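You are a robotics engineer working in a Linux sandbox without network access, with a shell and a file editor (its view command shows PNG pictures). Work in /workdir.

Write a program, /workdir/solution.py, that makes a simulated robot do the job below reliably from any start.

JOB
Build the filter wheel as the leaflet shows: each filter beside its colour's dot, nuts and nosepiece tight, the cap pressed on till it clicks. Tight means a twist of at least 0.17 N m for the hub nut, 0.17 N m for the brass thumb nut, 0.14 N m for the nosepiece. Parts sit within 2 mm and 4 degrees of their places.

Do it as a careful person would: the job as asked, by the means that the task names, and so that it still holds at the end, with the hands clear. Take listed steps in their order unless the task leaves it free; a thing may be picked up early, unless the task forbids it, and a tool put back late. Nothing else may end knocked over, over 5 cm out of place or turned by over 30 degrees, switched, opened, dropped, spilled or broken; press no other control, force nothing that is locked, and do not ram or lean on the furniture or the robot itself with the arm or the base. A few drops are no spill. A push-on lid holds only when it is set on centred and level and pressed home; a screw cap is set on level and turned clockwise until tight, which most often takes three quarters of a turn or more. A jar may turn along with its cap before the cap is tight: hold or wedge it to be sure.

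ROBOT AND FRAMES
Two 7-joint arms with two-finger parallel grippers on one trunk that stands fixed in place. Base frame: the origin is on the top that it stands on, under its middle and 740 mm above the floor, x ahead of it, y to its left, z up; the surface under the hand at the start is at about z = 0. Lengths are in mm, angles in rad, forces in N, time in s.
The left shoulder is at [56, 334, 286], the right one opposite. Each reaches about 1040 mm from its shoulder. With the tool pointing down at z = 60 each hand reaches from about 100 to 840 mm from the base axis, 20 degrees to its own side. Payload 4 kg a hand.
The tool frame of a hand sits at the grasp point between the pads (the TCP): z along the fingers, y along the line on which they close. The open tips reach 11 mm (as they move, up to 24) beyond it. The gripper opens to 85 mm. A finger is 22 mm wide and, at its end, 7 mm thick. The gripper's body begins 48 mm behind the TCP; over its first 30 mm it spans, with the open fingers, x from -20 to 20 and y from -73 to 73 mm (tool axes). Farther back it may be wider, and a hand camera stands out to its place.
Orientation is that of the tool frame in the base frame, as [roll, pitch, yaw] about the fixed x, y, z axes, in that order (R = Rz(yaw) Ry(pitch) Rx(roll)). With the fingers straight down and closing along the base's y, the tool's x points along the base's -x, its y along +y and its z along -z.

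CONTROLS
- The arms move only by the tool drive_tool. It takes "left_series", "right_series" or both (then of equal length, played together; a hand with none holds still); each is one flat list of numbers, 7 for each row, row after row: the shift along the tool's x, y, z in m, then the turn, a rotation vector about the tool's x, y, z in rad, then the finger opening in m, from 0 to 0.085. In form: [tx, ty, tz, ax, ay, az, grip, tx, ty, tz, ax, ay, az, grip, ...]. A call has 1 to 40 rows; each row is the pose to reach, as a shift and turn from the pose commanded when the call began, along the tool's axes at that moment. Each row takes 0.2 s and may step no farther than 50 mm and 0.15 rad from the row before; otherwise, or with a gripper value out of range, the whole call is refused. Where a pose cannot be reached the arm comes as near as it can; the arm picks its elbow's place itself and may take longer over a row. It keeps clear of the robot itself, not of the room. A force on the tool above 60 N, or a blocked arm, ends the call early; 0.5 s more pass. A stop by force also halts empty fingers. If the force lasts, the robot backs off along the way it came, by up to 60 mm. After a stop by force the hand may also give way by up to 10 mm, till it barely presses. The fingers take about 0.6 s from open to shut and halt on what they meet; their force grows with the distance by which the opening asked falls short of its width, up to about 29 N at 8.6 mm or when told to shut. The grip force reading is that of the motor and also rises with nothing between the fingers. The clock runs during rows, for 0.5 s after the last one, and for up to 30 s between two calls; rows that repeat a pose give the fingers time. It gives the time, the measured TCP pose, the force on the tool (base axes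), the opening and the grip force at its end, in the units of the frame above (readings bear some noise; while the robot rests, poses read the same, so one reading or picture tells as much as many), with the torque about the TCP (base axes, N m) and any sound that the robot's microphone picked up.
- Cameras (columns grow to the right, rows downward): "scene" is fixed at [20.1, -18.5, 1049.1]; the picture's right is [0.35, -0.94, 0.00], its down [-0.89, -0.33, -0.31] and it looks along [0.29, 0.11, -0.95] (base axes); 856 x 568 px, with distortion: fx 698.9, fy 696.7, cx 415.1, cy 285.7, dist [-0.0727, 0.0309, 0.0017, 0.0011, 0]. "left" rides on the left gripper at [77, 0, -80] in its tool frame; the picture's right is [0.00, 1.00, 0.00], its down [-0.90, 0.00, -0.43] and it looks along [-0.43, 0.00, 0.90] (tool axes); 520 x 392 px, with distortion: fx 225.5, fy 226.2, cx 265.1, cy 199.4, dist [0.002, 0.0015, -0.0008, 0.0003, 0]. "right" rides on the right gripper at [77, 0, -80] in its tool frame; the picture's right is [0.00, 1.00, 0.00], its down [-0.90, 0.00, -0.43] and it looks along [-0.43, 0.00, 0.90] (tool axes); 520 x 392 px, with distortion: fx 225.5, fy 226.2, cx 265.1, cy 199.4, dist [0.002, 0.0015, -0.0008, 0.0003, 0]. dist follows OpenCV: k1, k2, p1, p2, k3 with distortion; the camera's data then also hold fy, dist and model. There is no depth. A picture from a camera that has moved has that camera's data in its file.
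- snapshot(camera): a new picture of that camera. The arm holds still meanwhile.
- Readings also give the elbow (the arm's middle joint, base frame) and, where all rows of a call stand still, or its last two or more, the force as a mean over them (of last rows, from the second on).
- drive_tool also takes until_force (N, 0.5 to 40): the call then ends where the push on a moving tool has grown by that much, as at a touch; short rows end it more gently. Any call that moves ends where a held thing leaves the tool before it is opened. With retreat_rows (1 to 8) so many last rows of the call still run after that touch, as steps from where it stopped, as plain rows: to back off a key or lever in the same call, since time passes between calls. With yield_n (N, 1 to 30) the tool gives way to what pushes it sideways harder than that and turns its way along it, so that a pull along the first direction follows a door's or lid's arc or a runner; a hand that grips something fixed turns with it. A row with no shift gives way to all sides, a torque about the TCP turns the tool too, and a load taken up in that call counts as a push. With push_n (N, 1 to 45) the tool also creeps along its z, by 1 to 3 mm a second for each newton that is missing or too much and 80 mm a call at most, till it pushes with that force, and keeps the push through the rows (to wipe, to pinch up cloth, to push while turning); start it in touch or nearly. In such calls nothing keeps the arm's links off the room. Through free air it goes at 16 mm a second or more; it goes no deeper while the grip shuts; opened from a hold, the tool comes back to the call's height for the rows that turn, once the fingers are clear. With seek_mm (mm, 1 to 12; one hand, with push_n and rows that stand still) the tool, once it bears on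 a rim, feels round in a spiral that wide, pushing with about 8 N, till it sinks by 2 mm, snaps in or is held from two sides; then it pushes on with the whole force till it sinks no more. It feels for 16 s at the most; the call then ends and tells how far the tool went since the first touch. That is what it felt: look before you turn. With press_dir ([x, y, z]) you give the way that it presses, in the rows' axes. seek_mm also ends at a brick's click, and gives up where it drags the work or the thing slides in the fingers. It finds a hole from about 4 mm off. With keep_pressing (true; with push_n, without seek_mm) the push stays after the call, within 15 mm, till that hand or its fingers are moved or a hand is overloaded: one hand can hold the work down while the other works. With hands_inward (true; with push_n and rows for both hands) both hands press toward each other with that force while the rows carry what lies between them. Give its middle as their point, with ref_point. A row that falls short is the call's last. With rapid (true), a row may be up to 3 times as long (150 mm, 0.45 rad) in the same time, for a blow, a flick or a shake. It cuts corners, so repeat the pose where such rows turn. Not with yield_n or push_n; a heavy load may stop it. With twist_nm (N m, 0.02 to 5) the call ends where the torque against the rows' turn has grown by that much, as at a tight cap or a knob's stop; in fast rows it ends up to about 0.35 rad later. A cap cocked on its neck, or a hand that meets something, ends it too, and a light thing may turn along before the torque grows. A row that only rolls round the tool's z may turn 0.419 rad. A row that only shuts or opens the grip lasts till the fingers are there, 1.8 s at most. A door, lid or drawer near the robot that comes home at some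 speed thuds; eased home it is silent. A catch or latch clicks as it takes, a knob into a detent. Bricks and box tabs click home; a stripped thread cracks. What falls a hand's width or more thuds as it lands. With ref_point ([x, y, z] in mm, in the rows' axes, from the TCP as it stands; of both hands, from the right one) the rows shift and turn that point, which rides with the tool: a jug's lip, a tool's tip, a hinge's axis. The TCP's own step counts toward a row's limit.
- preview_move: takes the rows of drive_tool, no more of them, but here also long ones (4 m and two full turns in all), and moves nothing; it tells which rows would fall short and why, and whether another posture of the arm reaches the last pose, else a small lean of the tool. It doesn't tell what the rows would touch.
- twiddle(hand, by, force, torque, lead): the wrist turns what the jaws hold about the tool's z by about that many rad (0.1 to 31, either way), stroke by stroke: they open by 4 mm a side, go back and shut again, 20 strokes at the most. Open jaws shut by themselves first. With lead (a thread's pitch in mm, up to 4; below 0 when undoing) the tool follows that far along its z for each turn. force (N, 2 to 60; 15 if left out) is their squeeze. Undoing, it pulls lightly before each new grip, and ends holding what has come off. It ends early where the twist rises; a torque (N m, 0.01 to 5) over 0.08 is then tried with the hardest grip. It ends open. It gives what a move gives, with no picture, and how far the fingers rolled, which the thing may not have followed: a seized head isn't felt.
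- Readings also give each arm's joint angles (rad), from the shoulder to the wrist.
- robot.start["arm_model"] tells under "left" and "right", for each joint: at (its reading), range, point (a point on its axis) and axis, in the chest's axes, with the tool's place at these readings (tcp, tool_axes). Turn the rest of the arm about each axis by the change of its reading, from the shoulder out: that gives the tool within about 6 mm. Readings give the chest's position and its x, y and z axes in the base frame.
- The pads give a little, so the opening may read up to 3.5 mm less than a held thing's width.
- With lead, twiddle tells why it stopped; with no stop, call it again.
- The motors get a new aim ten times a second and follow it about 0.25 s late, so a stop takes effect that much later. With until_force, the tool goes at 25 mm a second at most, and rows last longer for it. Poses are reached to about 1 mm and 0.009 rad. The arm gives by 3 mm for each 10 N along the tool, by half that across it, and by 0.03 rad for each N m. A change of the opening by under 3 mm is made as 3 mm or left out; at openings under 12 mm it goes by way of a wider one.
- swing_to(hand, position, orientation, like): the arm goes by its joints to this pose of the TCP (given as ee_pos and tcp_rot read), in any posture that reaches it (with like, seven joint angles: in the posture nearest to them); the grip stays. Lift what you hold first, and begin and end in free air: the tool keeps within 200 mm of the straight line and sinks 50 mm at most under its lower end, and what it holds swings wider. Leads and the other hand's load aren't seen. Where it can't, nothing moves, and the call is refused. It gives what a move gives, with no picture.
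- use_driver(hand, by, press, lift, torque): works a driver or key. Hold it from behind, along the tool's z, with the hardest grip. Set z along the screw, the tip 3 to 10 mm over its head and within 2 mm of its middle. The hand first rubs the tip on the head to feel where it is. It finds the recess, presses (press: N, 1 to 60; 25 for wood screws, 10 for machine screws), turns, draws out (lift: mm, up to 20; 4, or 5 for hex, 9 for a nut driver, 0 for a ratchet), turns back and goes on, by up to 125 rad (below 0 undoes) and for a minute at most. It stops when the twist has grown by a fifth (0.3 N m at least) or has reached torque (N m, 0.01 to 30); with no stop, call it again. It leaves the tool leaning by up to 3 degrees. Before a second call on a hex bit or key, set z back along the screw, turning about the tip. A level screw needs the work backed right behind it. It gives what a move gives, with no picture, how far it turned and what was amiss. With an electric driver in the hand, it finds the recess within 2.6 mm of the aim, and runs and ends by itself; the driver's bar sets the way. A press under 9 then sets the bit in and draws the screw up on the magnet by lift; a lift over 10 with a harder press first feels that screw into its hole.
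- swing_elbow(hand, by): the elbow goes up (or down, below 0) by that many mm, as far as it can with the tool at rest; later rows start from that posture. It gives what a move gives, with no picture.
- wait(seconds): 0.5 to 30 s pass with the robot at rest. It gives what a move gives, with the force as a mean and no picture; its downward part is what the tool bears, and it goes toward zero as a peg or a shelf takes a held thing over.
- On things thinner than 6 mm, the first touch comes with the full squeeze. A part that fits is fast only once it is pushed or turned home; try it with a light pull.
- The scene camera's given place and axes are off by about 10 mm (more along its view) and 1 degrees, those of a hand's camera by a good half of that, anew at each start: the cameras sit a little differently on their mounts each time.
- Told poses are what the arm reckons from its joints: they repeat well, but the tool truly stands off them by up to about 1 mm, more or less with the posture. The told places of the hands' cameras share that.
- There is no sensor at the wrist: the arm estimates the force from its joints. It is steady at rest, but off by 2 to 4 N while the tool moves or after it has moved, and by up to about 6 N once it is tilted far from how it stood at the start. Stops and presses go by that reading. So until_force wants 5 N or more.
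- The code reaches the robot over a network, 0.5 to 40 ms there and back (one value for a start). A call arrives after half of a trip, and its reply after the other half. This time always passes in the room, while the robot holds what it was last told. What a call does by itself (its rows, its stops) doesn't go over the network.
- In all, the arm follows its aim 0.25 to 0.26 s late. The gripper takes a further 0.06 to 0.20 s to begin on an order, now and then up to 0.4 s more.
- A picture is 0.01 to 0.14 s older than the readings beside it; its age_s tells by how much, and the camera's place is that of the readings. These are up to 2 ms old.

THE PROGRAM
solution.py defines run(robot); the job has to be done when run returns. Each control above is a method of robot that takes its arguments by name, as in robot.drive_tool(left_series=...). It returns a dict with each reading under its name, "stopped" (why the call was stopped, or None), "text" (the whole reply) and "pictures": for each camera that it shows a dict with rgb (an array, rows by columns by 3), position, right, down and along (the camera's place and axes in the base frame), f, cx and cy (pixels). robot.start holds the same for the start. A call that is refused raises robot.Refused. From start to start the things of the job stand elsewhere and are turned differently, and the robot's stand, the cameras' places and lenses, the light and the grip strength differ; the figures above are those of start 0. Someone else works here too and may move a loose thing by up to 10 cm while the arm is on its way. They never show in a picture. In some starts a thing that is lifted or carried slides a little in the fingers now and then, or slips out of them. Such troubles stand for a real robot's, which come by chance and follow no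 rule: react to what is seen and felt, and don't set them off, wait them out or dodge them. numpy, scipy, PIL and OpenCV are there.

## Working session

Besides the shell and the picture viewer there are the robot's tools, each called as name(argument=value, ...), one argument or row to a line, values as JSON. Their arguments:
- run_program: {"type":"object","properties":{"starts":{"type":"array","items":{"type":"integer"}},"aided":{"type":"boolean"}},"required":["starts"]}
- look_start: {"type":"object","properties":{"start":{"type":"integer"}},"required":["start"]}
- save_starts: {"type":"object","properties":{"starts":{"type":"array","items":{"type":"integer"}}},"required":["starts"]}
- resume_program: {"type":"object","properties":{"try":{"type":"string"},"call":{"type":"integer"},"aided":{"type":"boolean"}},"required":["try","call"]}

Start 0 reads:
time_s: 0.0
left_ee_pos: [388.8, 245.3, 327.4]
left_tcp_rot: [-3.141, 0.0, -3.141]
left_wrist_force: [0.0, 0.0, 0.0]
left_wrist_torque: [0.0, 0.0, 0.0]
left_opening: 85.1
left_gripper_force: 0.0
left_joint angles: [-0.81, 0.569, -1.689, 1.686, 0.565, 1.538, 2.22]
left_elbow: [202.8, 499.1, 643.9]
right_ee_pos: [440.7, -131.8, 341.0]
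right_tcp_rot: [3.142, 0.0, 3.141]
right_wrist_force: [0.0, 0.0, 0.0]
right_wrist_torque: [0.0, 0.0, 0.0]
right_opening: 85.1
right_gripper_force: 0.0
right_joint angles: [0.068, 0.339, -0.592, 1.4, 0.187, 1.459, 2.489]
right_elbow: [195.9, -326.9, 684.1]
chest position: [0.2, -0.1, 285.7]
chest axes: [[1.0, 0.0004, 0.0], [-0.0004, 1.0, 0.0], [0.0, 0.0, 1.0]]
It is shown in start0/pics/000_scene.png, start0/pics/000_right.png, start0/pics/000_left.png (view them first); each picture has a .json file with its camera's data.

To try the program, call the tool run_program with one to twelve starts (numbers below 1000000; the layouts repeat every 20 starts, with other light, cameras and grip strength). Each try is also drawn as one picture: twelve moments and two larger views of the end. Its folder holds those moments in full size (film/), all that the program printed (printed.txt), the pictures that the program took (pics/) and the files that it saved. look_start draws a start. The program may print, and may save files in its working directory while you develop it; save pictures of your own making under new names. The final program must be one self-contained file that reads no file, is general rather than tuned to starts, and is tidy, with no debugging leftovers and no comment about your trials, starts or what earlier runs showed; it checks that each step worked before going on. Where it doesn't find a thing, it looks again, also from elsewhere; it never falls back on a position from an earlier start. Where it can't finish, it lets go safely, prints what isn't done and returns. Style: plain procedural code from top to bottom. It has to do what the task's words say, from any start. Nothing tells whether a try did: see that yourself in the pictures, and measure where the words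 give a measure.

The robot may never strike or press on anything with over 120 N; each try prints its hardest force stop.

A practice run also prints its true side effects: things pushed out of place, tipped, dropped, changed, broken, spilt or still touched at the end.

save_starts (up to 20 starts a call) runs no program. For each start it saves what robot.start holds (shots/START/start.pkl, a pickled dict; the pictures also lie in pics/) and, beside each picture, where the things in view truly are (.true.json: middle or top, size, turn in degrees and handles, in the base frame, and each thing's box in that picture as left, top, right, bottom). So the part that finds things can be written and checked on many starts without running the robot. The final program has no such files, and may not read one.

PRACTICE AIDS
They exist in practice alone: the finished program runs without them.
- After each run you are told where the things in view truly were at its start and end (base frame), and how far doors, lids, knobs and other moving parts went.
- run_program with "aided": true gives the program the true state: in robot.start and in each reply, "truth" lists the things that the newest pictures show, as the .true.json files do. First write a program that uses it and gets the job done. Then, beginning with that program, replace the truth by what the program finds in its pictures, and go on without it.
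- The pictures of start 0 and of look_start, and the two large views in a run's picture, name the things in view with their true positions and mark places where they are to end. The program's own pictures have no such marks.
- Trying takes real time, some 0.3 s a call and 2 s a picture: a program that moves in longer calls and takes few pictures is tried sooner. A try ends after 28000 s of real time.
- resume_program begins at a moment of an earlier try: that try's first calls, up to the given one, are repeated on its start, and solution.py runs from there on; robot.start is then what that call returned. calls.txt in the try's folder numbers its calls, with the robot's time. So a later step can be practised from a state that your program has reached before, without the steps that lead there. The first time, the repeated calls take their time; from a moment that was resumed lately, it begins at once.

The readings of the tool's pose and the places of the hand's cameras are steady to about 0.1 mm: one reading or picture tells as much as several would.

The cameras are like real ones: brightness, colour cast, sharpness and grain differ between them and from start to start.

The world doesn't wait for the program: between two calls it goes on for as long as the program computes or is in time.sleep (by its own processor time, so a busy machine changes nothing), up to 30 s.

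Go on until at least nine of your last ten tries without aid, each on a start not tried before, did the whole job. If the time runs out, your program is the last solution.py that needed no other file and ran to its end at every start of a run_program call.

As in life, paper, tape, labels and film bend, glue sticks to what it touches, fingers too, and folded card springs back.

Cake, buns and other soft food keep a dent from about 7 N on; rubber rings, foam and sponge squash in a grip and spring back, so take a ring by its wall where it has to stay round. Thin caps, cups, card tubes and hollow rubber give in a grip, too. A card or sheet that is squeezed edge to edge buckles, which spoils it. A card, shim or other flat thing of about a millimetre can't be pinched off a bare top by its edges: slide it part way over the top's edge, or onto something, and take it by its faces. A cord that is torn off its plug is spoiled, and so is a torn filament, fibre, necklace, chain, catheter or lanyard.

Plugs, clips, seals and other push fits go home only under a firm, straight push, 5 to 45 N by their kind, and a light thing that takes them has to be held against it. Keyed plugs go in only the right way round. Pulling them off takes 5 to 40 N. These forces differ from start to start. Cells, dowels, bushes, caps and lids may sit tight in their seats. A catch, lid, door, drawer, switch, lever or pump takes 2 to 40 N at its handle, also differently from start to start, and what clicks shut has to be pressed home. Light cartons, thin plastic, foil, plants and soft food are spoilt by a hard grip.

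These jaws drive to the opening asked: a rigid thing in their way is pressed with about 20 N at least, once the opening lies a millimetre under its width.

```bash
cd /workdir; ls -laR . | head -50; cat start0/pics/*.json; nproc; free -g; python3 -c "import cv2, scipy, numpy; print(cv2.__version__, scipy.__version__, numpy.__version__)"
```

```text
.:
total 16
drwxr-xr-x  4 agent agent 4096 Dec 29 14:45 .
drwxr-xr-x 22 root  root  4096 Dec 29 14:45 ..
drwxr-xr-x  2 agent agent 4096 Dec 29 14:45 pics
drwxr-xr-x  3 agent agent 4096 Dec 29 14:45 start0

./pics:
total 8
drwxr-xr-x 2 agent agent 4096 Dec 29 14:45 .
drwxr-xr-x 4 agent agent 4096 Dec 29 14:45 ..

./start0:
total 12
drwxr-xr-x 3 agent agent 4096 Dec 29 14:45 .
drwxr-xr-x 4 agent agent 4096 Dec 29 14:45 ..
drwxr-xr-x 2 agent agent 4096 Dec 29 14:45 pics

./start0/pics:
total 1120
drwxr-xr-x 2 agent agent   4096 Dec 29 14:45 .
drwxr-xr-x 3 agent agent   4096 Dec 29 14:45 ..
-rw-r--r-- 1 agent agent    269 Jan  1  1970 000_left.json
-rw-r--r-- 1 agent agent 265771 Jan  1  1970 000_left.png
-rw-r--r-- 1 agent agent    270 Jan  1  1970 000_right.json
-rw-r--r-- 1 agent agent 273161 Jan  1  1970 000_right.png
-rw-r--r-- 1 agent agent    272 Jan  1  1970 000_scene.json
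-rw-r--r-- 1 agent agent 584756 Jan  1  1970 000_scene.png
{"position": [310.9, 245.0, 408.5], "right": [-0.0002, 1.0, 0.0002], "down": [0.9026, 0.0001, 0.4307], "along": [0.4307, 0.0002, -0.9026], "f": 225.5, "cx": 265.1, "cy": 199.4, "fy": 226.2, "dist": [0.002, 0.0015, -0.0008, 0.0003, 0], "model": "radial", "age_s": 0.022}{"position": [363.1, -132.6, 422.1], "right": [-0.0007, 1.0, 0.0004], "down": [0.9021, 0.0005, 0.4315], "along": [0.4315, 0.0007, -0.9021], "f": 225.5, "cx": 265.1, "cy": 199.4, "fy": 226.2, "dist": [0.002, 0.0015, -0.0008, 0.0003, 0], "model": "radial", "age_s": 0.042}{"position": [20.1, -18.5, 1049.1], "right": [0.347, -0.9379, 0.0], "down": [-0.8909, -0.3296, -0.3126], "along": [0.2932, 0.1085, -0.9499], "f": 698.9, "cx": 415.1, "cy": 285.7, "fy": 696.7, "dist": [-0.0727, 0.0309, 0.0017, 0.0011, 0], "model": "radial", "age_s": 0.049}2
               total        used        free      shared  buff/cache   available
Mem:               3           0           3           0           0           3
Swap:              0           0           0
4.12.0 1.16.1 2.3.5
```

View /workdir/start0/pics/000_scene.png

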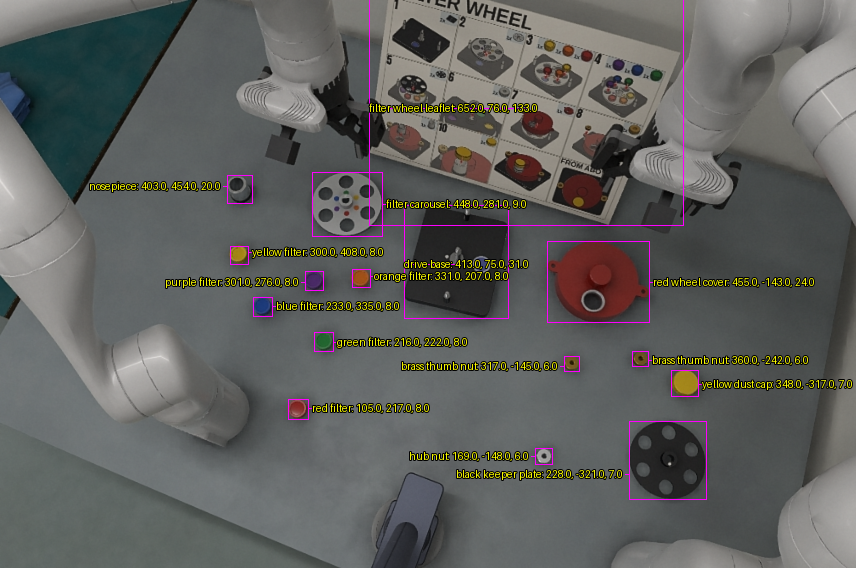

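View /workdir/start0/pics/000_right.png

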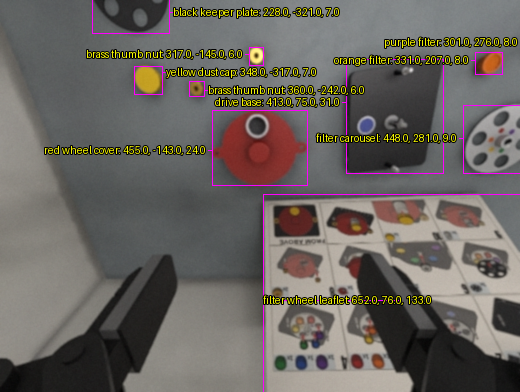

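View /workdir/start0/pics/000_left.png

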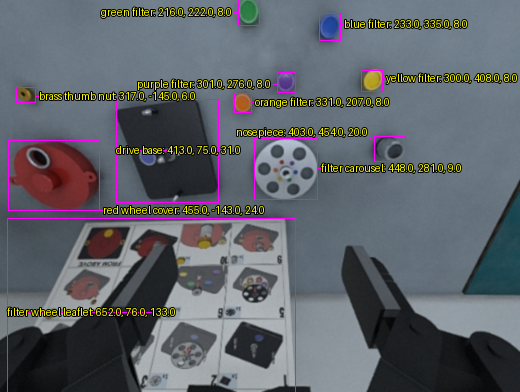

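save_starts(
  starts=[0,1,2,3,4,5,6,7,8,9,10,11,12,13,14,15,16,17,18,19],
)

```text
shots/0: start.pkl, pics/000_scene.true.json, pics/000_right.true.json, pics/000_left.true.json
shots/1: start.pkl, pics/000_scene.true.json, pics/000_right.true.json, pics/000_left.true.json
shots/2: start.pkl, pics/000_scene.true.json, pics/000_right.true.json, pics/000_left.true.json
shots/3: start.pkl, pics/000_scene.true.json, pics/000_right.true.json, pics/000_left.true.json
shots/4: start.pkl, pics/000_scene.true.json, pics/000_right.true.json, pics/000_left.true.json
shots/5: start.pkl, pics/000_scene.true.json, pics/000_right.true.json, pics/000_left.true.json
shots/6: start.pkl, pics/000_scene.true.json, pics/000_right.true.json, pics/000_left.true.json
shots/7: start.pkl, pics/000_scene.true.json, pics/000_right.true.json, pics/000_left.true.json
shots/8: start.pkl, pics/000_scene.true.json, pics/000_right.true.json, pics/000_left.true.json
shots/9: start.pkl, pics/000_scene.true.json, pics/000_right.true.json, pics/000_left.true.json
shots/10: start.pkl, pics/000_scene.true.json, pics/000_right.true.json, pics/000_left.true.json
shots/11: start.pkl, pics/000_scene.true.json, pics/000_right.true.json, pics/000_left.true.json
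shots/12: start.pkl, pics/000_scene.true.json, pics/000_right.true.json, pics/000_left.true.json
shots/13: start.pkl, pics/000_scene.true.json, pics/000_right.true.json, pics/000_left.true.json
shots/14: start.pkl, pics/000_scene.true.json, pics/000_right.true.json, pics/000_left.true.json
shots/15: start.pkl, pics/000_scene.true.json, pics/000_right.true.json, pics/000_left.true.json
shots/16: start.pkl, pics/000_scene.true.json, pics/000_right.true.json, pics/000_left.true.json
shots/17: start.pkl, pics/000_scene.true.json, pics/000_right.true.json, pics/000_left.true.json
shots/18: start.pkl, pics/000_scene.true.json, pics/000_right.true.json, pics/000_left.true.json
shots/19: start.pkl, pics/000_scene.true.json, pics/000_right.true.json, pics/000_left.true.json
```

```bash
cd /workdir; cat shots/0/pics/000_scene.true.json; echo; python3 -c "
import pickle
d=pickle.load(open('shots/0/start.pkl','rb'))
for k,v in d.items():
    if k=='pictures':
        for c,p in v.items(): print(c,{a:(b if a!='rgb' else b.shape) for a,b in p.items()})
    else: print(k,':',v)
"; ls shots/0/pics
```

```text
{"time_s": 0.0, "things": [{"name": "drive base", "centre": [413.0, 75.0, 31.0], "size": [164.0, 136.0, 61.0], "yaw": 7.0, "tilt": 0, "foot_top_z": [0.0, 61.0], "box": [404, 205, 508, 318]}, {"name": "filter carousel", "centre": [448.0, 281.0, 9.0], "size": [116.0, 114.0, 18.0], "yaw": -66.0, "tilt": 0, "foot_top_z": [0.0, 18.0], "box": [312, 172, 382, 236]}, {"name": "red filter", "centre": [105.0, 217.0, 8.0], "size": [28.0, 28.0, 16.0], "yaw": 18.0, "tilt": 0, "foot_top_z": [0.0, 17.0], "box": [288, 399, 308, 419]}, {"name": "orange filter", "centre": [331.0, 207.0, 8.0], "size": [28.0, 28.0, 16.0], "yaw": 76.0, "tilt": 0, "foot_top_z": [0.0, 17.0], "box": [352, 269, 370, 287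]}, {"name": "yellow filter", "centre": [300.0, 408.0, 8.0], "size": [28.0, 28.0, 16.0], "yaw": -97.0, "tilt": 0, "foot_top_z": [0.0, 17.0], "box": [230, 246, 248, 264]}, {"name": "green filter", "centre": [216.0, 222.0, 8.0], "size": [28.0, 28.0, 16.0], "yaw": -153.0, "tilt": 0, "foot_top_z": [0.0, 17.0], "box": [314, 332, 333, 351]}, {"name": "blue filter", "centre": [233.0, 335.0, 8.0], "size": [28.0, 28.0, 16.0], "yaw": 31.0, "tilt": 0, "foot_top_z": [0.0, 17.0], "box": [253, 297, 272, 316]}, {"name": "purple filter", "centre": [301.0, 276.0, 8.0], "size": [28.0, 28.0, 16.0], "yaw": 107.0, "tilt": 0, "foot_top_z": [0.0, 17.0], "box": [305, 271, 323, 290]}, {"name": "black keeper plate", "centre": [228.0, -321.0, 7.0], "size": [112.0, 110.0, 13.0], "yaw": 101.0, "tilt": 0, "foot_top_z": [0.0, 13.0], "box": [629, 421, 706, 499]}, {"name": "red wheel cover", "centre": [455.0, -143.0, 24.0], "size": [162.0, 126.0, 48.0], "yaw": -87.0, "tilt": 0, "foot_top_z": [0.0, 49.0], "box": [547, 241, 649, 322]}, {"name": "hub nut", "centre": [169.0, -148.0, 6.0], "size": [22.0, 22.0, 11.0], "yaw": -63.0, "tilt": 0, "foot_top_z": [0.0, 11.0], "box": [535, 448, 552, 464]}, {"name": "brass thumb nut", "centre": [317.0, -145.0, 6.0], "size": [22.0, 22.0, 12.0], "yaw": -57.0, "tilt": 0, "foot_top_z": [0.0, 12.0], "box": [564, 356, 579, 371]}, {"name": "brass thumb nut", "centre": [360.0, -242.0, 6.0], "size": [22.0, 22.0, 12.0], "yaw": 9.0, "tilt": 0, "foot_top_z": [0.0, 12.0], "box": [632, 351, 648, 366]}, {"name": "nosepiece", "centre": [403.0, 454.0, 20.0], "size": [36.0, 36.0, 40.0], "yaw": 169.0, "tilt": 0, "foot_top_z": [0.0, 40.0], "box": [227, 175, 252, 203]}, {"name": "yellow dust cap", "centre": [348.0, -317.0, 7.0], "size": [38.0, 38.0, 14.0], "yaw": -149.0, "tilt": 0, "foot_top_z":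 [0.0, 14.0], "box": [671, 370, 698, 396]}, {"name": "filter wheel leaflet", "centre": [652.0, 76.0, 133.0], "size": [420.0, 193.0, 265.0], "yaw": -88.0, "tilt": 0, "foot_top_z": [0.0, 265.0], "box": [369, -14, 683, 225]}]}
stopped : None
text : time_s: 0.0
left_ee_pos: [388.8, 245.3, 327.4]
left_tcp_rot: [-3.141, 0.0, -3.141]
left_wrist_force: [0.0, 0.0, 0.0]
left_wrist_torque: [0.0, 0.0, 0.0]
left_opening: 85.1
left_gripper_force: 0.0
left_joint angles: [-0.81, 0.569, -1.689, 1.686, 0.565, 1.538, 2.22]
left_elbow: [202.8, 499.1, 643.9]
right_ee_pos: [440.7, -131.8, 341.0]
right_tcp_rot: [3.142, 0.0, 3.141]
right_wrist_force: [0.0, 0.0, 0.0]
right_wrist_torque: [0.0, 0.0, 0.0]
right_opening: 85.1
right_gripper_force: 0.0
right_joint angles: [0.068, 0.339, -0.592, 1.4, 0.187, 1.459, 2.489]
right_elbow: [195.9, -326.9, 684.1]
chest position: [0.2, -0.1, 285.7]
chest axes: [[1.0, 0.0004, 0.0], [-0.0004, 1.0, 0.0], [0.0, 0.0, 1.0]]
time_s : 0.0
left_ee_pos : [388.8, 245.3, 327.4]
left_tcp_rot : [-3.141, 0.0, -3.141]
left_wrist_force : [0.0, 0.0, 0.0]
left_wrist_torque : [0.0, 0.0, 0.0]
left_opening : 85.1
left_gripper_force : 0.0
left_joint angles : [-0.81, 0.569, -1.689, 1.686, 0.565, 1.538, 2.22]
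left_elbow : [202.8, 499.1, 643.9]
right_ee_pos : [440.7, -131.8, 341.0]
right_tcp_rot : [3.142, 0.0, 3.141]
right_wrist_force : [0.0, 0.0, 0.0]
right_wrist_torque : [0.0, 0.0, 0.0]
right_opening : 85.1
right_gripper_force : 0.0
right_joint angles : [0.068, 0.339, -0.592, 1.4, 0.187, 1.459, 2.489]
right_elbow : [195.9, -326.9, 684.1]
chest position : [0.2, -0.1, 285.7]
chest axes : [[1.0, 0.0004, 0.0], [-0.0004, 1.0, 0.0], [0.0, 0.0, 1.0]]
scene {'position': array([  20.1,  -18.5, 1049.1]), 'right': array([ 0.347 , -0.9379,  0.    ]), 'down': array([-0.8909, -0.3296, -0.3126]), 'along': array([ 0.2932,  0.1085, -0.9499]), 'f': 698.9, 'cx': 415.1, 'cy': 285.7, 'fy': 696.7, 'dist': array([-0.0727,  0.0309,  0.0017,  0.0011,  0.    ]), 'model': 'radial', 'age_s': 0.049, 'rgb': (568, 856, 3)}
right {'position': array([ 363.1, -132.6,  422.1]), 'right': array([-7.e-04,  1.e+00,  4.e-04]), 'down': array([9.021e-01, 5.000e-04, 4.315e-01]), 'along': array([ 4.315e-01,  7.000e-04, -9.021e-01]), 'f': 225.5, 'cx': 265.1, 'cy': 199.4, 'fy': 226.2, 'dist': array([ 0.002 ,  0.0015, -0.0008,  0.0003,  0.    ]), 'model': 'radial', 'age_s': 0.042, 'rgb': (392, 520, 3)}
left {'position': array([310.9, 245. , 408.5]), 'right': array([-2.e-04,  1.e+00,  2.e-04]), 'down': array([9.026e-01, 1.000e-04, 4.307e-01]), 'along': array([ 4.307e-01,  2.000e-04, -9.026e-01]), 'f': 225.5, 'cx': 265.1, 'cy': 199.4, 'fy': 226.2, 'dist': array([ 0.002 ,  0.0015, -0.0008,  0.0003,  0.    ]), 'model': 'radial', 'age_s': 0.022, 'rgb': (392, 520, 3)}
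arm_model : {'left': {'at': [-0.81036, 0.56863, -1.68913, 1.68529, 0.56479, 1.53781, 2.22041], 'range': [[-3.05433, 3.05433], [-2.19911, 2.19911], [-3.05433, 3.05433], [0.03491, 2.53073], [-3.05433, 3.05433], [-2.04204, 2.04204], [-3.05433, 3.05433]], 'point': [[60.0, 330.0, -128.3], [56.1, 333.7, 0.0], [129.6, 420.2, 177.3], [203.5, 498.9, 358.0], [325.2, 329.6, 354.5], [389.0, 245.2, 351.0], [388.9, 245.1, 183.5]], 'axis': [[0.0, 0.0, -1.0], [-0.7245, 0.6893, 0.0], [0.3712, 0.3902, 0.8426], [0.6623, 0.5248, -0.5348], [0.6042, -0.7962, -0.0331], [0.7966, 0.6045, 0.0003], [0.0001, 0.0003, -1.0]], 'slides': [False, False, False, False, False, False, False], 'tcp': [388.9, 245.2, 41.5], 'tool_axes': [[-1.0, 0.0005, -0.0001], [0.0005, 1.0, 0.0003], [0.0001, 0.0003, -1.0]]}, 'right': {'at': [0.06772, 0.33807, -0.59132, 1.39923, 0.1871, 1.45979, 2.48797], 'range': [[-3.05433, 3.05433], [-2.19911, 2.19911], [-3.05433, 3.05433], [0.03491, 2.53073], [-3.05433, 3.05433], [-2.04204, 2.04204], [-3.05433, 3.05433]], 'point': [[60.0, -330.0, -128.3], [60.4, -335.4, 0.0], [130.4, -337.0, 198.5], [196.3, -327.2, 398.2], [357.1, -196.2, 376.4], [440.6, -132.1, 364.7], [440.5, -131.9, 197.2]], 'axis': [[0.0, 0.0, 1.0], [-0.0677, 0.9977, 0.0], [-0.3309, -0.0225, -0.9434], [-0.581, 0.7926, 0.1849], [-0.7892, -0.6042, 0.1103], [-0.6079, 0.794, -0.0001], [-0.0004, -0.0002, 1.0]], 'slides': [False, False, False, False, False, False, False], 'tcp': [440.6, -131.9, 55.2], 'tool_axes': [[-1.0, 0.0002, -0.0004], [0.0002, 1.0, 0.0002], [0.0004, 0.0002, -1.0]]}}
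000_left.json
000_left.png
000_left.true.json
000_right.json
000_right.png
000_right.true.json
000_scene.json
000_scene.png
000_scene.true.json
```

```bash
cd /workdir; mkdir -p v; python3 -c "
import cv2,numpy as np
for g in range(5):
    ims=[cv2.imread(f'shots/{i}/pics/000_scene.png') for i in range(4*g,4*g+4)]
    cv2.imwrite(f'v/sc{g}.png',np.vstack([np.hstack(ims[:2]),np.hstack(ims[2:])]))
"
```

```text
(no output)
```

View /workdir/v/sc0.png

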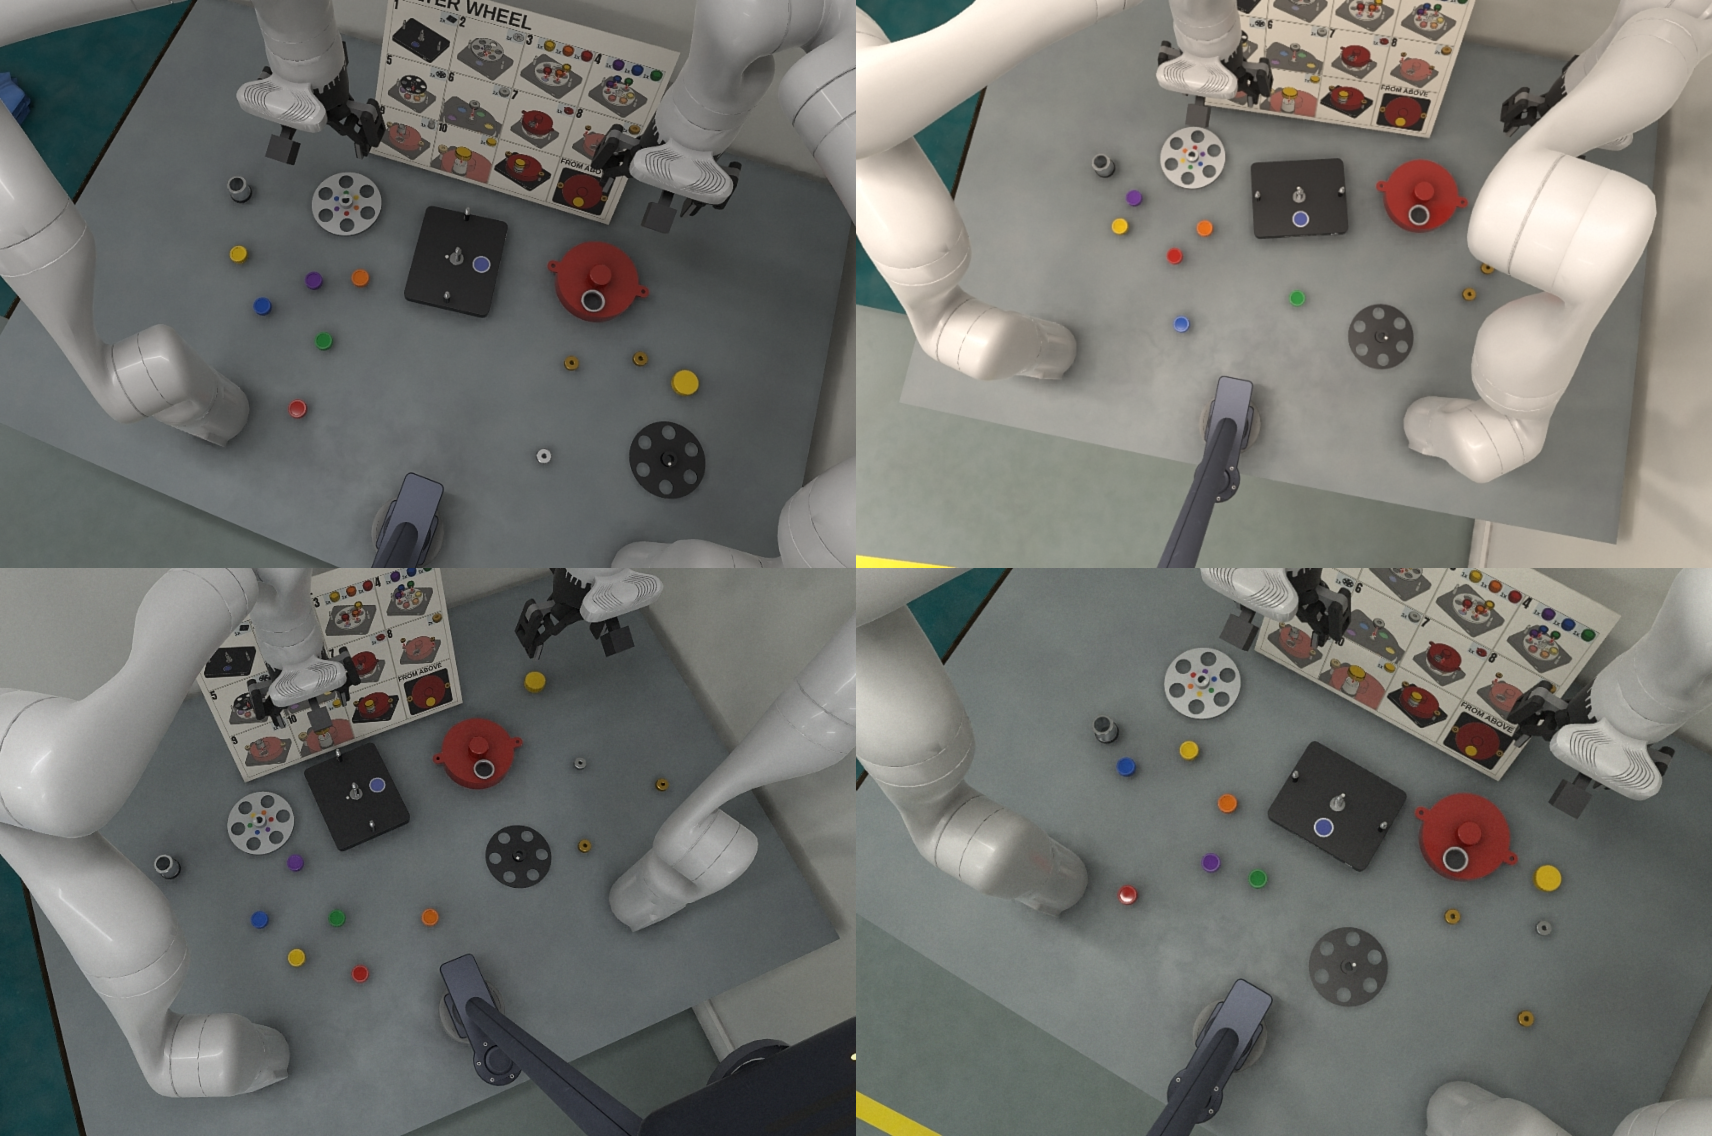

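View /workdir/v/sc1.png

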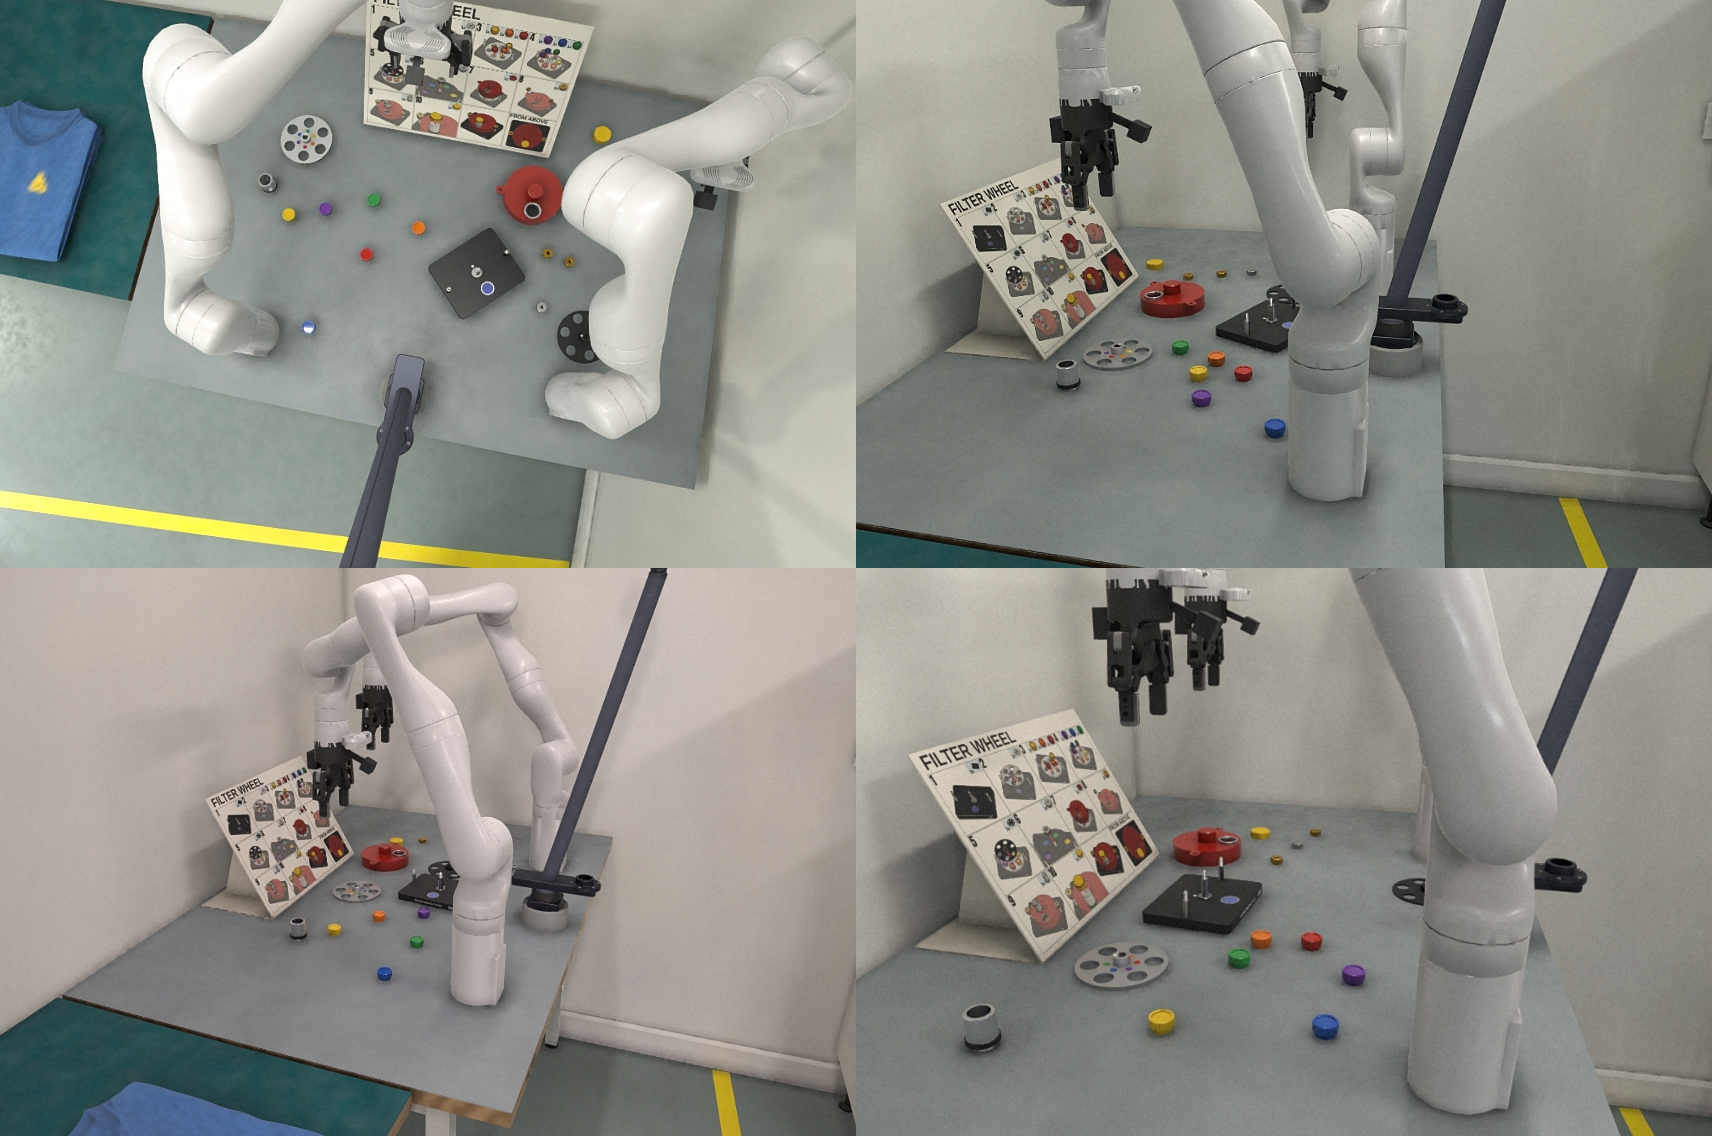

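```bash
cd /workdir; python3 -c "
import json,pickle
for s in range(20):
    d=pickle.load(open(f'shots/{s}/start.pkl','rb'))
    T={}
    for c in ['scene','left','right']:
        for t in json.load(open(f'shots/{s}/pics/000_{c}.true.json'))['things']:
            T[(t['name'],tuple(t['centre']))]=t
    print(s,len(T),d['left_ee_pos'],d['right_ee_pos'],d['scene']['position'])
    print('   ',' '.join('%s(%d,%d,%d)'%(t['name'].replace(' filter','').split()[-1][:5],t['centre'][0],t['centre'][1],t['yaw']) for t in T.values()))
"
```

```text
Traceback (most recent call last):
  File "<string>", line 9, in <module>
    print(s,len(T),d['left_ee_pos'],d['right_ee_pos'],d['scene']['position'])
                                                      ~^^^^^^^^^
KeyError: 'scene'
```

```bash
cd /workdir; python3 -c "
import json,pickle
import numpy as np
for s in range(20):
    d=pickle.load(open(f'shots/{s}/start.pkl','rb'))
    T={}
    for c in ['scene','left','right']:
        for t in json.load(open(f'shots/{s}/pics/000_{c}.true.json'))['things']:
            T[(t['name'],tuple(t['centre']))]=t
    P=d['pictures'] if 'pictures' in d else None
    print(s,len(T),d['left_ee_pos'],d['right_ee_pos'],[k for k in d if k in('scene','pictures','left','right')], P['scene']['position'] if P else '', [ (c,P[c]['rgb'].shape,P[c]['f']) for c in P])
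    print('   ',' '.join('%s(%d,%d,%d)'%(t['name'].replace(' filter','').split()[-1][:5],t['centre'][0],t['centre'][1],t['yaw']) for t in T.values()))
"
```

```text
0 16 [388.8, 245.3, 327.4] [440.7, -131.8, 341.0] ['pictures'] [  20.1  -18.5 1049.1] [('scene', (568, 856, 3), 698.9), ('right', (392, 520, 3), 225.5), ('left', (392, 520, 3), 225.5)]
    base(413,75,7) carou(448,281,-66) red(105,217,18) orang(331,207,76) yello(300,408,-97) green(216,222,-153) blue(233,335,31) purpl(301,276,107) plate(228,-321,101) cover(455,-143,-87) nut(169,-148,-63) nut(317,-145,-57) nut(360,-242,9) nosep(403,454,169) cap(348,-317,-149) leafl(652,76,-88)
1 15 [450.5, 93.1, 273.9] [487.3, -360.7, 255.0] ['pictures'] [  68.8  -43.7 1092.8] [('scene', (568, 856, 3), 632.8), ('right', (392, 520, 3), 225.5), ('left', (392, 520, 3), 225.5)]
    base(402,-40,-76) carou(443,160,90) red(259,152,-121) orang(317,111,-12) yello(293,257,158) green(226,-69,-137) blue(145,115,26) purpl(348,245,128) plate(190,-223,165) cover(446,-249,-91) nut(290,-360,-101) nut(343,-385,-82) nosep(394,310,77) cap(359,-503,-143) leafl(650,-37,-88)
2 16 [455.0, 63.9, 254.5] [371.9, -271.0, 343.2] ['pictures'] [ -48.7  111.2 1058.3] [('scene', (568, 856, 3), 647.8), ('right', (392, 520, 3), 225.5), ('left', (392, 520, 3), 225.5)]
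    base(410,36,3) carou(429,207,-5) red(120,139,-117) orang(162,1,-85) yello(182,225,-5) green(218,142,-82) blue(264,261,-154) purpl(334,175,-92) plate(205,-180,43) cover(404,-190,-99) nut(320,-353,-109) nut(178,-290,73) nut(228,-469,-98) nosep(407,377,150) cap(502,-352,71) leafl(609,0,-90)
3 16 [426.9, 171.1, 325.0] [431.4, -158.5, 336.6] ['pictures'] [  84.9  -10.6 1021.6] [('scene', (568, 856, 3), 723.0), ('right', (392, 520, 3), 225.5), ('left', (392, 520, 3), 225.5)]
    base(358,30,-91) carou(426,301,168) red(93,225,-58) orang(280,170,168) yello(322,260,49) green(206,76,116) blue(254,329,43) purpl(192,146,-164) plate(162,-97,-131) cover(407,-152,-88) nut(349,-315,-63) nut(298,-192,-24) nut(222,-349,-49) nosep(286,384,-10) cap(416,-287,60) leafl(609,50,-90)
4 16 [538.9, 68.8, 327.9] [466.6, -397.9, 254.4] ['pictures'] [  46.6  -10.6 1156.4] [('scene', (568, 856, 3), 543.4), ('right', (392, 520, 3), 225.5), ('left', (392, 520, 3), 225.5)]
    base(274,-99,-46) carou(502,328,-85) red(267,138,-17) orang(346,41,-175) yello(321,322,-122) green(389,148,-73) blue(91,224,57) purpl(349,247,41) plate(186,-345,-3) cover(466,-187,-86) nut(230,-247,-94) nut(347,-241,43) nut(338,-289,-76) nosep(381,383,-66) cap(641,-319,177) leafl(659,0,-90)
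5 16 [454.6, 72.1, 278.7] [239.0, -618.7, 269.3] ['pictures'] [ -34.3 1078.   538.9] [('scene', (568, 856, 3), 723.0), ('right', (392, 520, 3), 225.5), ('left', (392, 520, 3), 225.5)]
    base(217,-100,-114) carou(449,51,169) red(222,94,72) orang(277,53,-166) yello(291,107,139) green(349,21,72) blue(141,242,-5) purpl(263,181,-18) plate(209,-283,100) cover(431,-179,139) nut(320,-384,105) nut(448,-331,134) nut(382,-360,-104) nosep(480,171,118) cap(549,-396,-121) leafl(655,-112,-90)
6 15 [442.5, 125.0, 252.5] [493.9, -227.1, 316.6] ['pictures'] [-249.2 1454.2  730.7] [('scene', (568, 856, 3), 723.0), ('right', (392, 520, 3), 225.5), ('left', (392, 520, 3), 225.5)]
    base(258,-47,173) carou(451,11,44) orang(343,124,-84) yello(407,218,75) green(224,204,-84) blue(236,345,43) purpl(257,73,-96) plate(288,-205,96) cover(464,-192,-91) nut(133,-271,-115) nut(318,-307,-53) nut(424,-369,-55) nosep(468,263,114) cap(487,-328,159) leafl(659,0,-90)
7 16 [444.0, 117.7, 312.2] [497.7, -313.5, 306.9] ['pictures'] [118.1 890.1 428.2] [('scene', (568, 856, 3), 676.3), ('right', (392, 520, 3), 225.5), ('left', (392, 520, 3), 225.5)]
    base(414,-10,-94) carou(462,191,-69) red(237,83,126) orang(304,92,-106) yello(366,307,-113) green(320,150,-71) blue(194,277,159) purpl(174,160,137) plate(83,-148,76) cover(480,-239,-91) nut(325,-317,101) nut(346,-222,-76) nut(302,-399,69) nosep(537,377,-138) cap(409,-366,21) leafl(659,0,-90)
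8 16 [406.6, 214.9, 293.5] [437.6, -140.6, 334.7] ['pictures'] [ -67.2   58.6 1064.5] [('scene', (568, 856, 3), 666.4), ('right', (392, 520, 3), 225.5), ('left', (392, 520, 3), 225.5)]
    base(370,55,-159) carou(413,272,-17) red(97,244,44) orang(183,145,-29) yello(251,357,98) green(181,196,-101) blue(143,321,93) purpl(240,271,-3) plate(169,-13,59) cover(415,-148,105) nut(267,-149,-69) nut(195,-200,-110) nut(225,-307,-114) nosep(309,467,-123) cap(367,-320,-176) leafl(609,50,-90)
9 16 [368.4, 76.8, 328.3] [468.8, -276.0, 270.5] ['pictures'] [ -91.    19.2 1102. ] [('scene', (568, 856, 3), 723.0), ('right', (392, 520, 3), 225.5), ('left', (392, 520, 3), 225.5)]
    base(270,-42,-90) carou(366,198,73) red(52,170,103) orang(155,34,158) yello(179,177,-103) green(174,96,86) blue(228,295,21) purpl(318,91,104) plate(104,-157,-28) cover(372,-254,-92) nut(206,-189,1) nut(219,-253,-125) nut(263,-251,-162) nosep(248,367,110) cap(420,-446,6) leafl(559,0,-90)
10 16 [437.6, 142.1, 311.8] [456.4, -295.8, 339.9] ['pictures'] [116.8 892.5 485.4] [('scene', (568, 856, 3), 672.0), ('right', (392, 520, 3), 225.5), ('left', (392, 520, 3), 225.5)]
    base(273,-24,-173) carou(450,178,-98) red(131,177,74) orang(397,10,-77) yello(375,311,-77) green(290,165,25) blue(92,224,-179) purpl(352,160,60) plate(246,-229,36) cover(454,-178,-95) nut(268,-385,1) nut(192,-382,-43) nut(318,-345,-63) nosep(468,390,15) cap(481,-330,66) leafl(659,0,-90)
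11 16 [546.9, 456.8, 279.2] [367.4, -79.2, 322.3] ['pictures'] [   5.9  -16.8 1087.3] [('scene', (568, 856, 3), 662.4), ('right', (392, 520, 3), 225.5), ('left', (392, 520, 3), 225.5)]
    base(223,115,164) carou(486,529,7) red(451,336,-11) orang(458,215,31) yello(258,327,-135) green(261,264,-115) blue(318,318,-8) purpl(520,301,21) plate(308,-82,-119) cover(471,44,93) nut(126,-172,-174) nut(287,-252,-166) nut(424,-332,-86) nosep(570,388,131) cap(450,-161,99) leafl(659,100,-90)
12 16 [449.9, 95.3, 298.3] [492.4, -231.0, 281.0] ['pictures'] [110.9 844.  477.9] [('scene', (568, 856, 3), 659.9), ('right', (392, 520, 3), 225.5), ('left', (392, 520, 3), 225.5)]
    base(252,10,64) carou(460,200,-87) red(117,133,-9) orang(440,59,-28) yello(469,299,122) green(245,180,71) blue(344,327,-85) purpl(354,147,68) plate(217,-201,-142) cover(453,-211,87) nut(268,-348,13) nut(381,-333,-66) nut(279,-409,-101) nosep(386,410,7) cap(363,-441,-66) leafl(655,-18,-90)
13 15 [467.8, 276.4, 249.2] [441.3, -129.6, 309.1] ['pictures'] [-277.2 1209.2  446.7] [('scene', (568, 856, 3), 723.0), ('right', (392, 520, 3), 225.5), ('left', (392, 520, 3), 225.5)]
    base(337,84,-83) carou(411,313,-70) red(160,238,57) orang(210,167,-96) yello(229,425,-133) green(299,231,-52) blue(165,323,108) purpl(274,317,-116) plate(165,20,175) cover(392,-115,-82) nut(353,-235,-116) nut(460,-318,135) nosep(510,429,-70) cap(451,-246,-17) leafl(600,34,-89)
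14 15 [540.8, 53.7, 290.7] [509.2, -342.7, 256.2] ['pictures'] [-23.8 848.1 321.7] [('scene', (568, 856, 3), 723.0), ('right', (392, 520, 3), 225.5), ('left', (392, 520, 3), 225.5)]
    base(272,-86,47) carou(444,155,-86) red(309,115,167) orang(260,109,-14) yello(402,407,4) green(185,200,-39) blue(361,296,47) purpl(247,166,104) plate(414,-477,177) cover(462,-221,-93) nut(272,-240,-117) nut(313,-291,75) nosep(567,337,136) cap(475,-370,-99) leafl(654,15,-89)
15 16 [402.7, 221.8, 332.3] [497.2, -219.7, 255.2] ['pictures'] [  71.3  117.1 1070.6] [('scene', (568, 856, 3), 681.5), ('right', (392, 520, 3), 225.5), ('left', (392, 520, 3), 225.5)]
    base(398,25,-176) carou(413,244,-66) red(138,241,170) orang(305,174,-91) yello(283,363,-37) green(251,56,112) blue(283,421,-79) purpl(207,253,-85) plate(138,35,151) cover(405,-206,-82) nut(66,-242,-124) nut(220,-163,-56) nut(295,-408,-152) nosep(429,396,-56) cap(388,-384,1) leafl(603,58,-89)
16 16 [424.2, 178.8, 315.9] [494.7, -224.6, 260.5] ['pictures'] [115.6 790.6 469.6] [('scene', (568, 856, 3), 648.5), ('right', (392, 520, 3), 225.5), ('left', (392, 520, 3), 225.5)]
    base(245,9,164) carou(454,194,-87) red(242,218,-100) orang(294,188,72) yello(379,352,61) green(234,144,35) blue(242,271,173) purpl(360,205,-73) plate(269,-175,-84) cover(460,-21,81) nut(162,-249,-117) nut(364,-197,109) nut(286,-367,22) nosep(498,315,133) cap(402,-309,-34) leafl(649,67,-89)
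17 16 [537.6, 80.0, 341.4] [443.0, -314.4, 270.7] ['pictures'] [ -12.7  -12.2 1064.9] [('scene', (568, 856, 3), 711.8), ('right', (392, 520, 3), 225.5), ('left', (392, 520, 3), 225.5)]
    base(378,-53,-54) carou(408,143,-73) red(197,188,-83) orang(221,-49,0) yello(410,258,98) green(192,129,39) blue(273,343,150) purpl(291,185,-115) plate(115,-23,-179) cover(398,-263,-94) nut(252,-386,79) nut(295,-243,-75) nut(299,-431,-79) nosep(497,290,58) cap(492,-393,9) leafl(609,-50,-90)
18 15 [363.9, 94.2, 343.2] [436.5, -324.0, 274.5] ['pictures'] [ 50.9 879.4 540. ] [('scene', (568, 856, 3), 670.4), ('right', (392, 520, 3), 225.5), ('left', (392, 520, 3), 225.5)]
    base(336,-9,171) carou(419,201,-119) red(270,282,135) orang(201,70,-75) yello(452,356,50) blue(176,321,-78) purpl(240,158,-103) plate(196,-190,18) cover(419,-231,-89) nut(307,-228,-105) nut(311,-289,115) nut(334,-398,125) nosep(356,426,-113) cap(414,-452,27) leafl(609,0,-90)
19 16 [411.4, 204.1, 337.6] [446.2, -111.4, 272.1] ['pictures'] [149.1 915.8 459.3] [('scene', (568, 856, 3), 698.3), ('right', (392, 520, 3), 225.5), ('left', (392, 520, 3), 225.5)]
    base(307,57,23) carou(471,246,-74) red(153,214,179) orang(335,202,-146) yello(477,355,79) green(231,208,-54) blue(345,373,122) purpl(319,258,-131) plate(201,-143,105) cover(433,-144,-91) nut(237,-333,-124) nut(338,-292,-68) nut(312,-343,-104) nosep(383,436,14) cap(488,-341,48) leafl(659,50,-90)
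```

```bash
mkdir -p /workdir/dev && cd /workdir && cat > dev/lib0.py <<'EOF'
import numpy as np, cv2, pickle
from scipy.spatial.transform import Rotation as Rot
S={}
def note(r):
    for k,v in r.items():
        if k not in('pictures',): S[k]=v
    return r
def pose(h):
    return np.array(S[h+'_ee_pos'],float), Rot.from_euler('xyz',S[h+'_tcp_rot']).as_matrix()
def down(yaw):
    "fingers down; the camera (tool +x) points to world direction yaw"
    c,s=np.cos(yaw),np.sin(yaw)
    return np.array([[c,s,0],[s,-c,0],[0,0,-1.]])
GRIP={'left':0.085,'right':0.085}
def goto(robot,h,p,R=None,grip=None,step=40,astep=0.14,hold=0,**kw):
    p0,R0=pose(h)
    if R is None: R=R0
    if grip is not None: GRIP[h]=grip/1000
    d=R0.T@(np.array(p,float)-p0); rv=Rot.from_matrix(R0.T@R).as_rotvec()
    n=max(1,int(np.ceil(max(np.linalg.norm(d)/step,np.linalg.norm(rv)/astep))))
    rows=[]
    for i in list(range(1,n+1))+[n]*hold:
        rows+=list(d*i/n/1000)+list(rv*i/n)+[GRIP[h]]
    r=note(robot.drive_tool(**{h+'_series':[float(x) for x in rows]},**kw))
    return r
CAMP=np.array([77,0,-80.]); 
def look_pose(target,dirn,dist,up):
    "tool pose whose camera looks along dirn at target, picture's up near `up`"
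    a=np.array(dirn,float);a/=np.linalg.norm(a)
    dn=-np.array(up,float);dn-=a*(a@dn);dn/=np.linalg.norm(dn)
    rt=np.cross(dn,a)
    Cw=np.stack([rt,dn,a],1)
    Ct=np.stack([[0,1,0],[-0.9026,0,-0.4307],[-0.4307,0,0.9026]],1)
    R=Rot.from_matrix(Cw@Ct.T).as_matrix()
    c=np.array(target)-a*dist
    return c-R@CAMP,R
N=[0]
def snap(robot,h,name=None):
    r=note(robot.snapshot(camera=h))
    p=r['pictures'][h]
    if name:
        d=dict(p); d['truth']=r.get('truth'); d['pose']=pose(h) if h!='scene' else None; d['opening']=S.get(h+'_opening')
        pickle.dump(d,open(name+'.pkl','wb'))
    return p
EOF
cat > dev/e1.py <<'EOF'
def run(robot):
    note(robot.start)
    print(robot.start.keys()); print(robot.start['truth'])
    goto(robot,'right',[350,-350,340])
    # leaflet close-ups, camera upside down
    n=np.array([np.cos(0.5),0.03,-np.sin(0.5)])
    p,R=look_pose([630,76,130],[0.6,0,-0.8],300,[-1,0,0]); 
    r=goto(robot,'left',p,R); print(r['text']); print(r.keys())
    snap(robot,'left','l0')
    snap(robot,'scene','s0')
    k=0
    for (x,z) in [(590,50),(630,125),(670,200)]:
        for y in [210,120,30,-60]:
            p,R=look_pose([x,y,z],[0.8,0,-0.6],150,[-1,0,-1]); 
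            p=p+np.array([20,0,25])
            r=goto(robot,'left',p,R); print(k,p,r['stopped'],r['left_ee_pos'])
            snap(robot,'left',f'leaf{k}');k+=1
EOF
cat dev/lib0.py dev/e1.py > solution.py
```

```text
(no output)
```

```bash
cd /workdir; python3 -c "
import cv2,numpy as np
im=cv2.imread('shots/0/pics/000_scene.png')[0:230,365:690]
cv2.imwrite('v/a.png',cv2.resize(im,None,fx=4,fy=4,interpolation=cv2.INTER_CUBIC))
"
```

```text
(no output)
```

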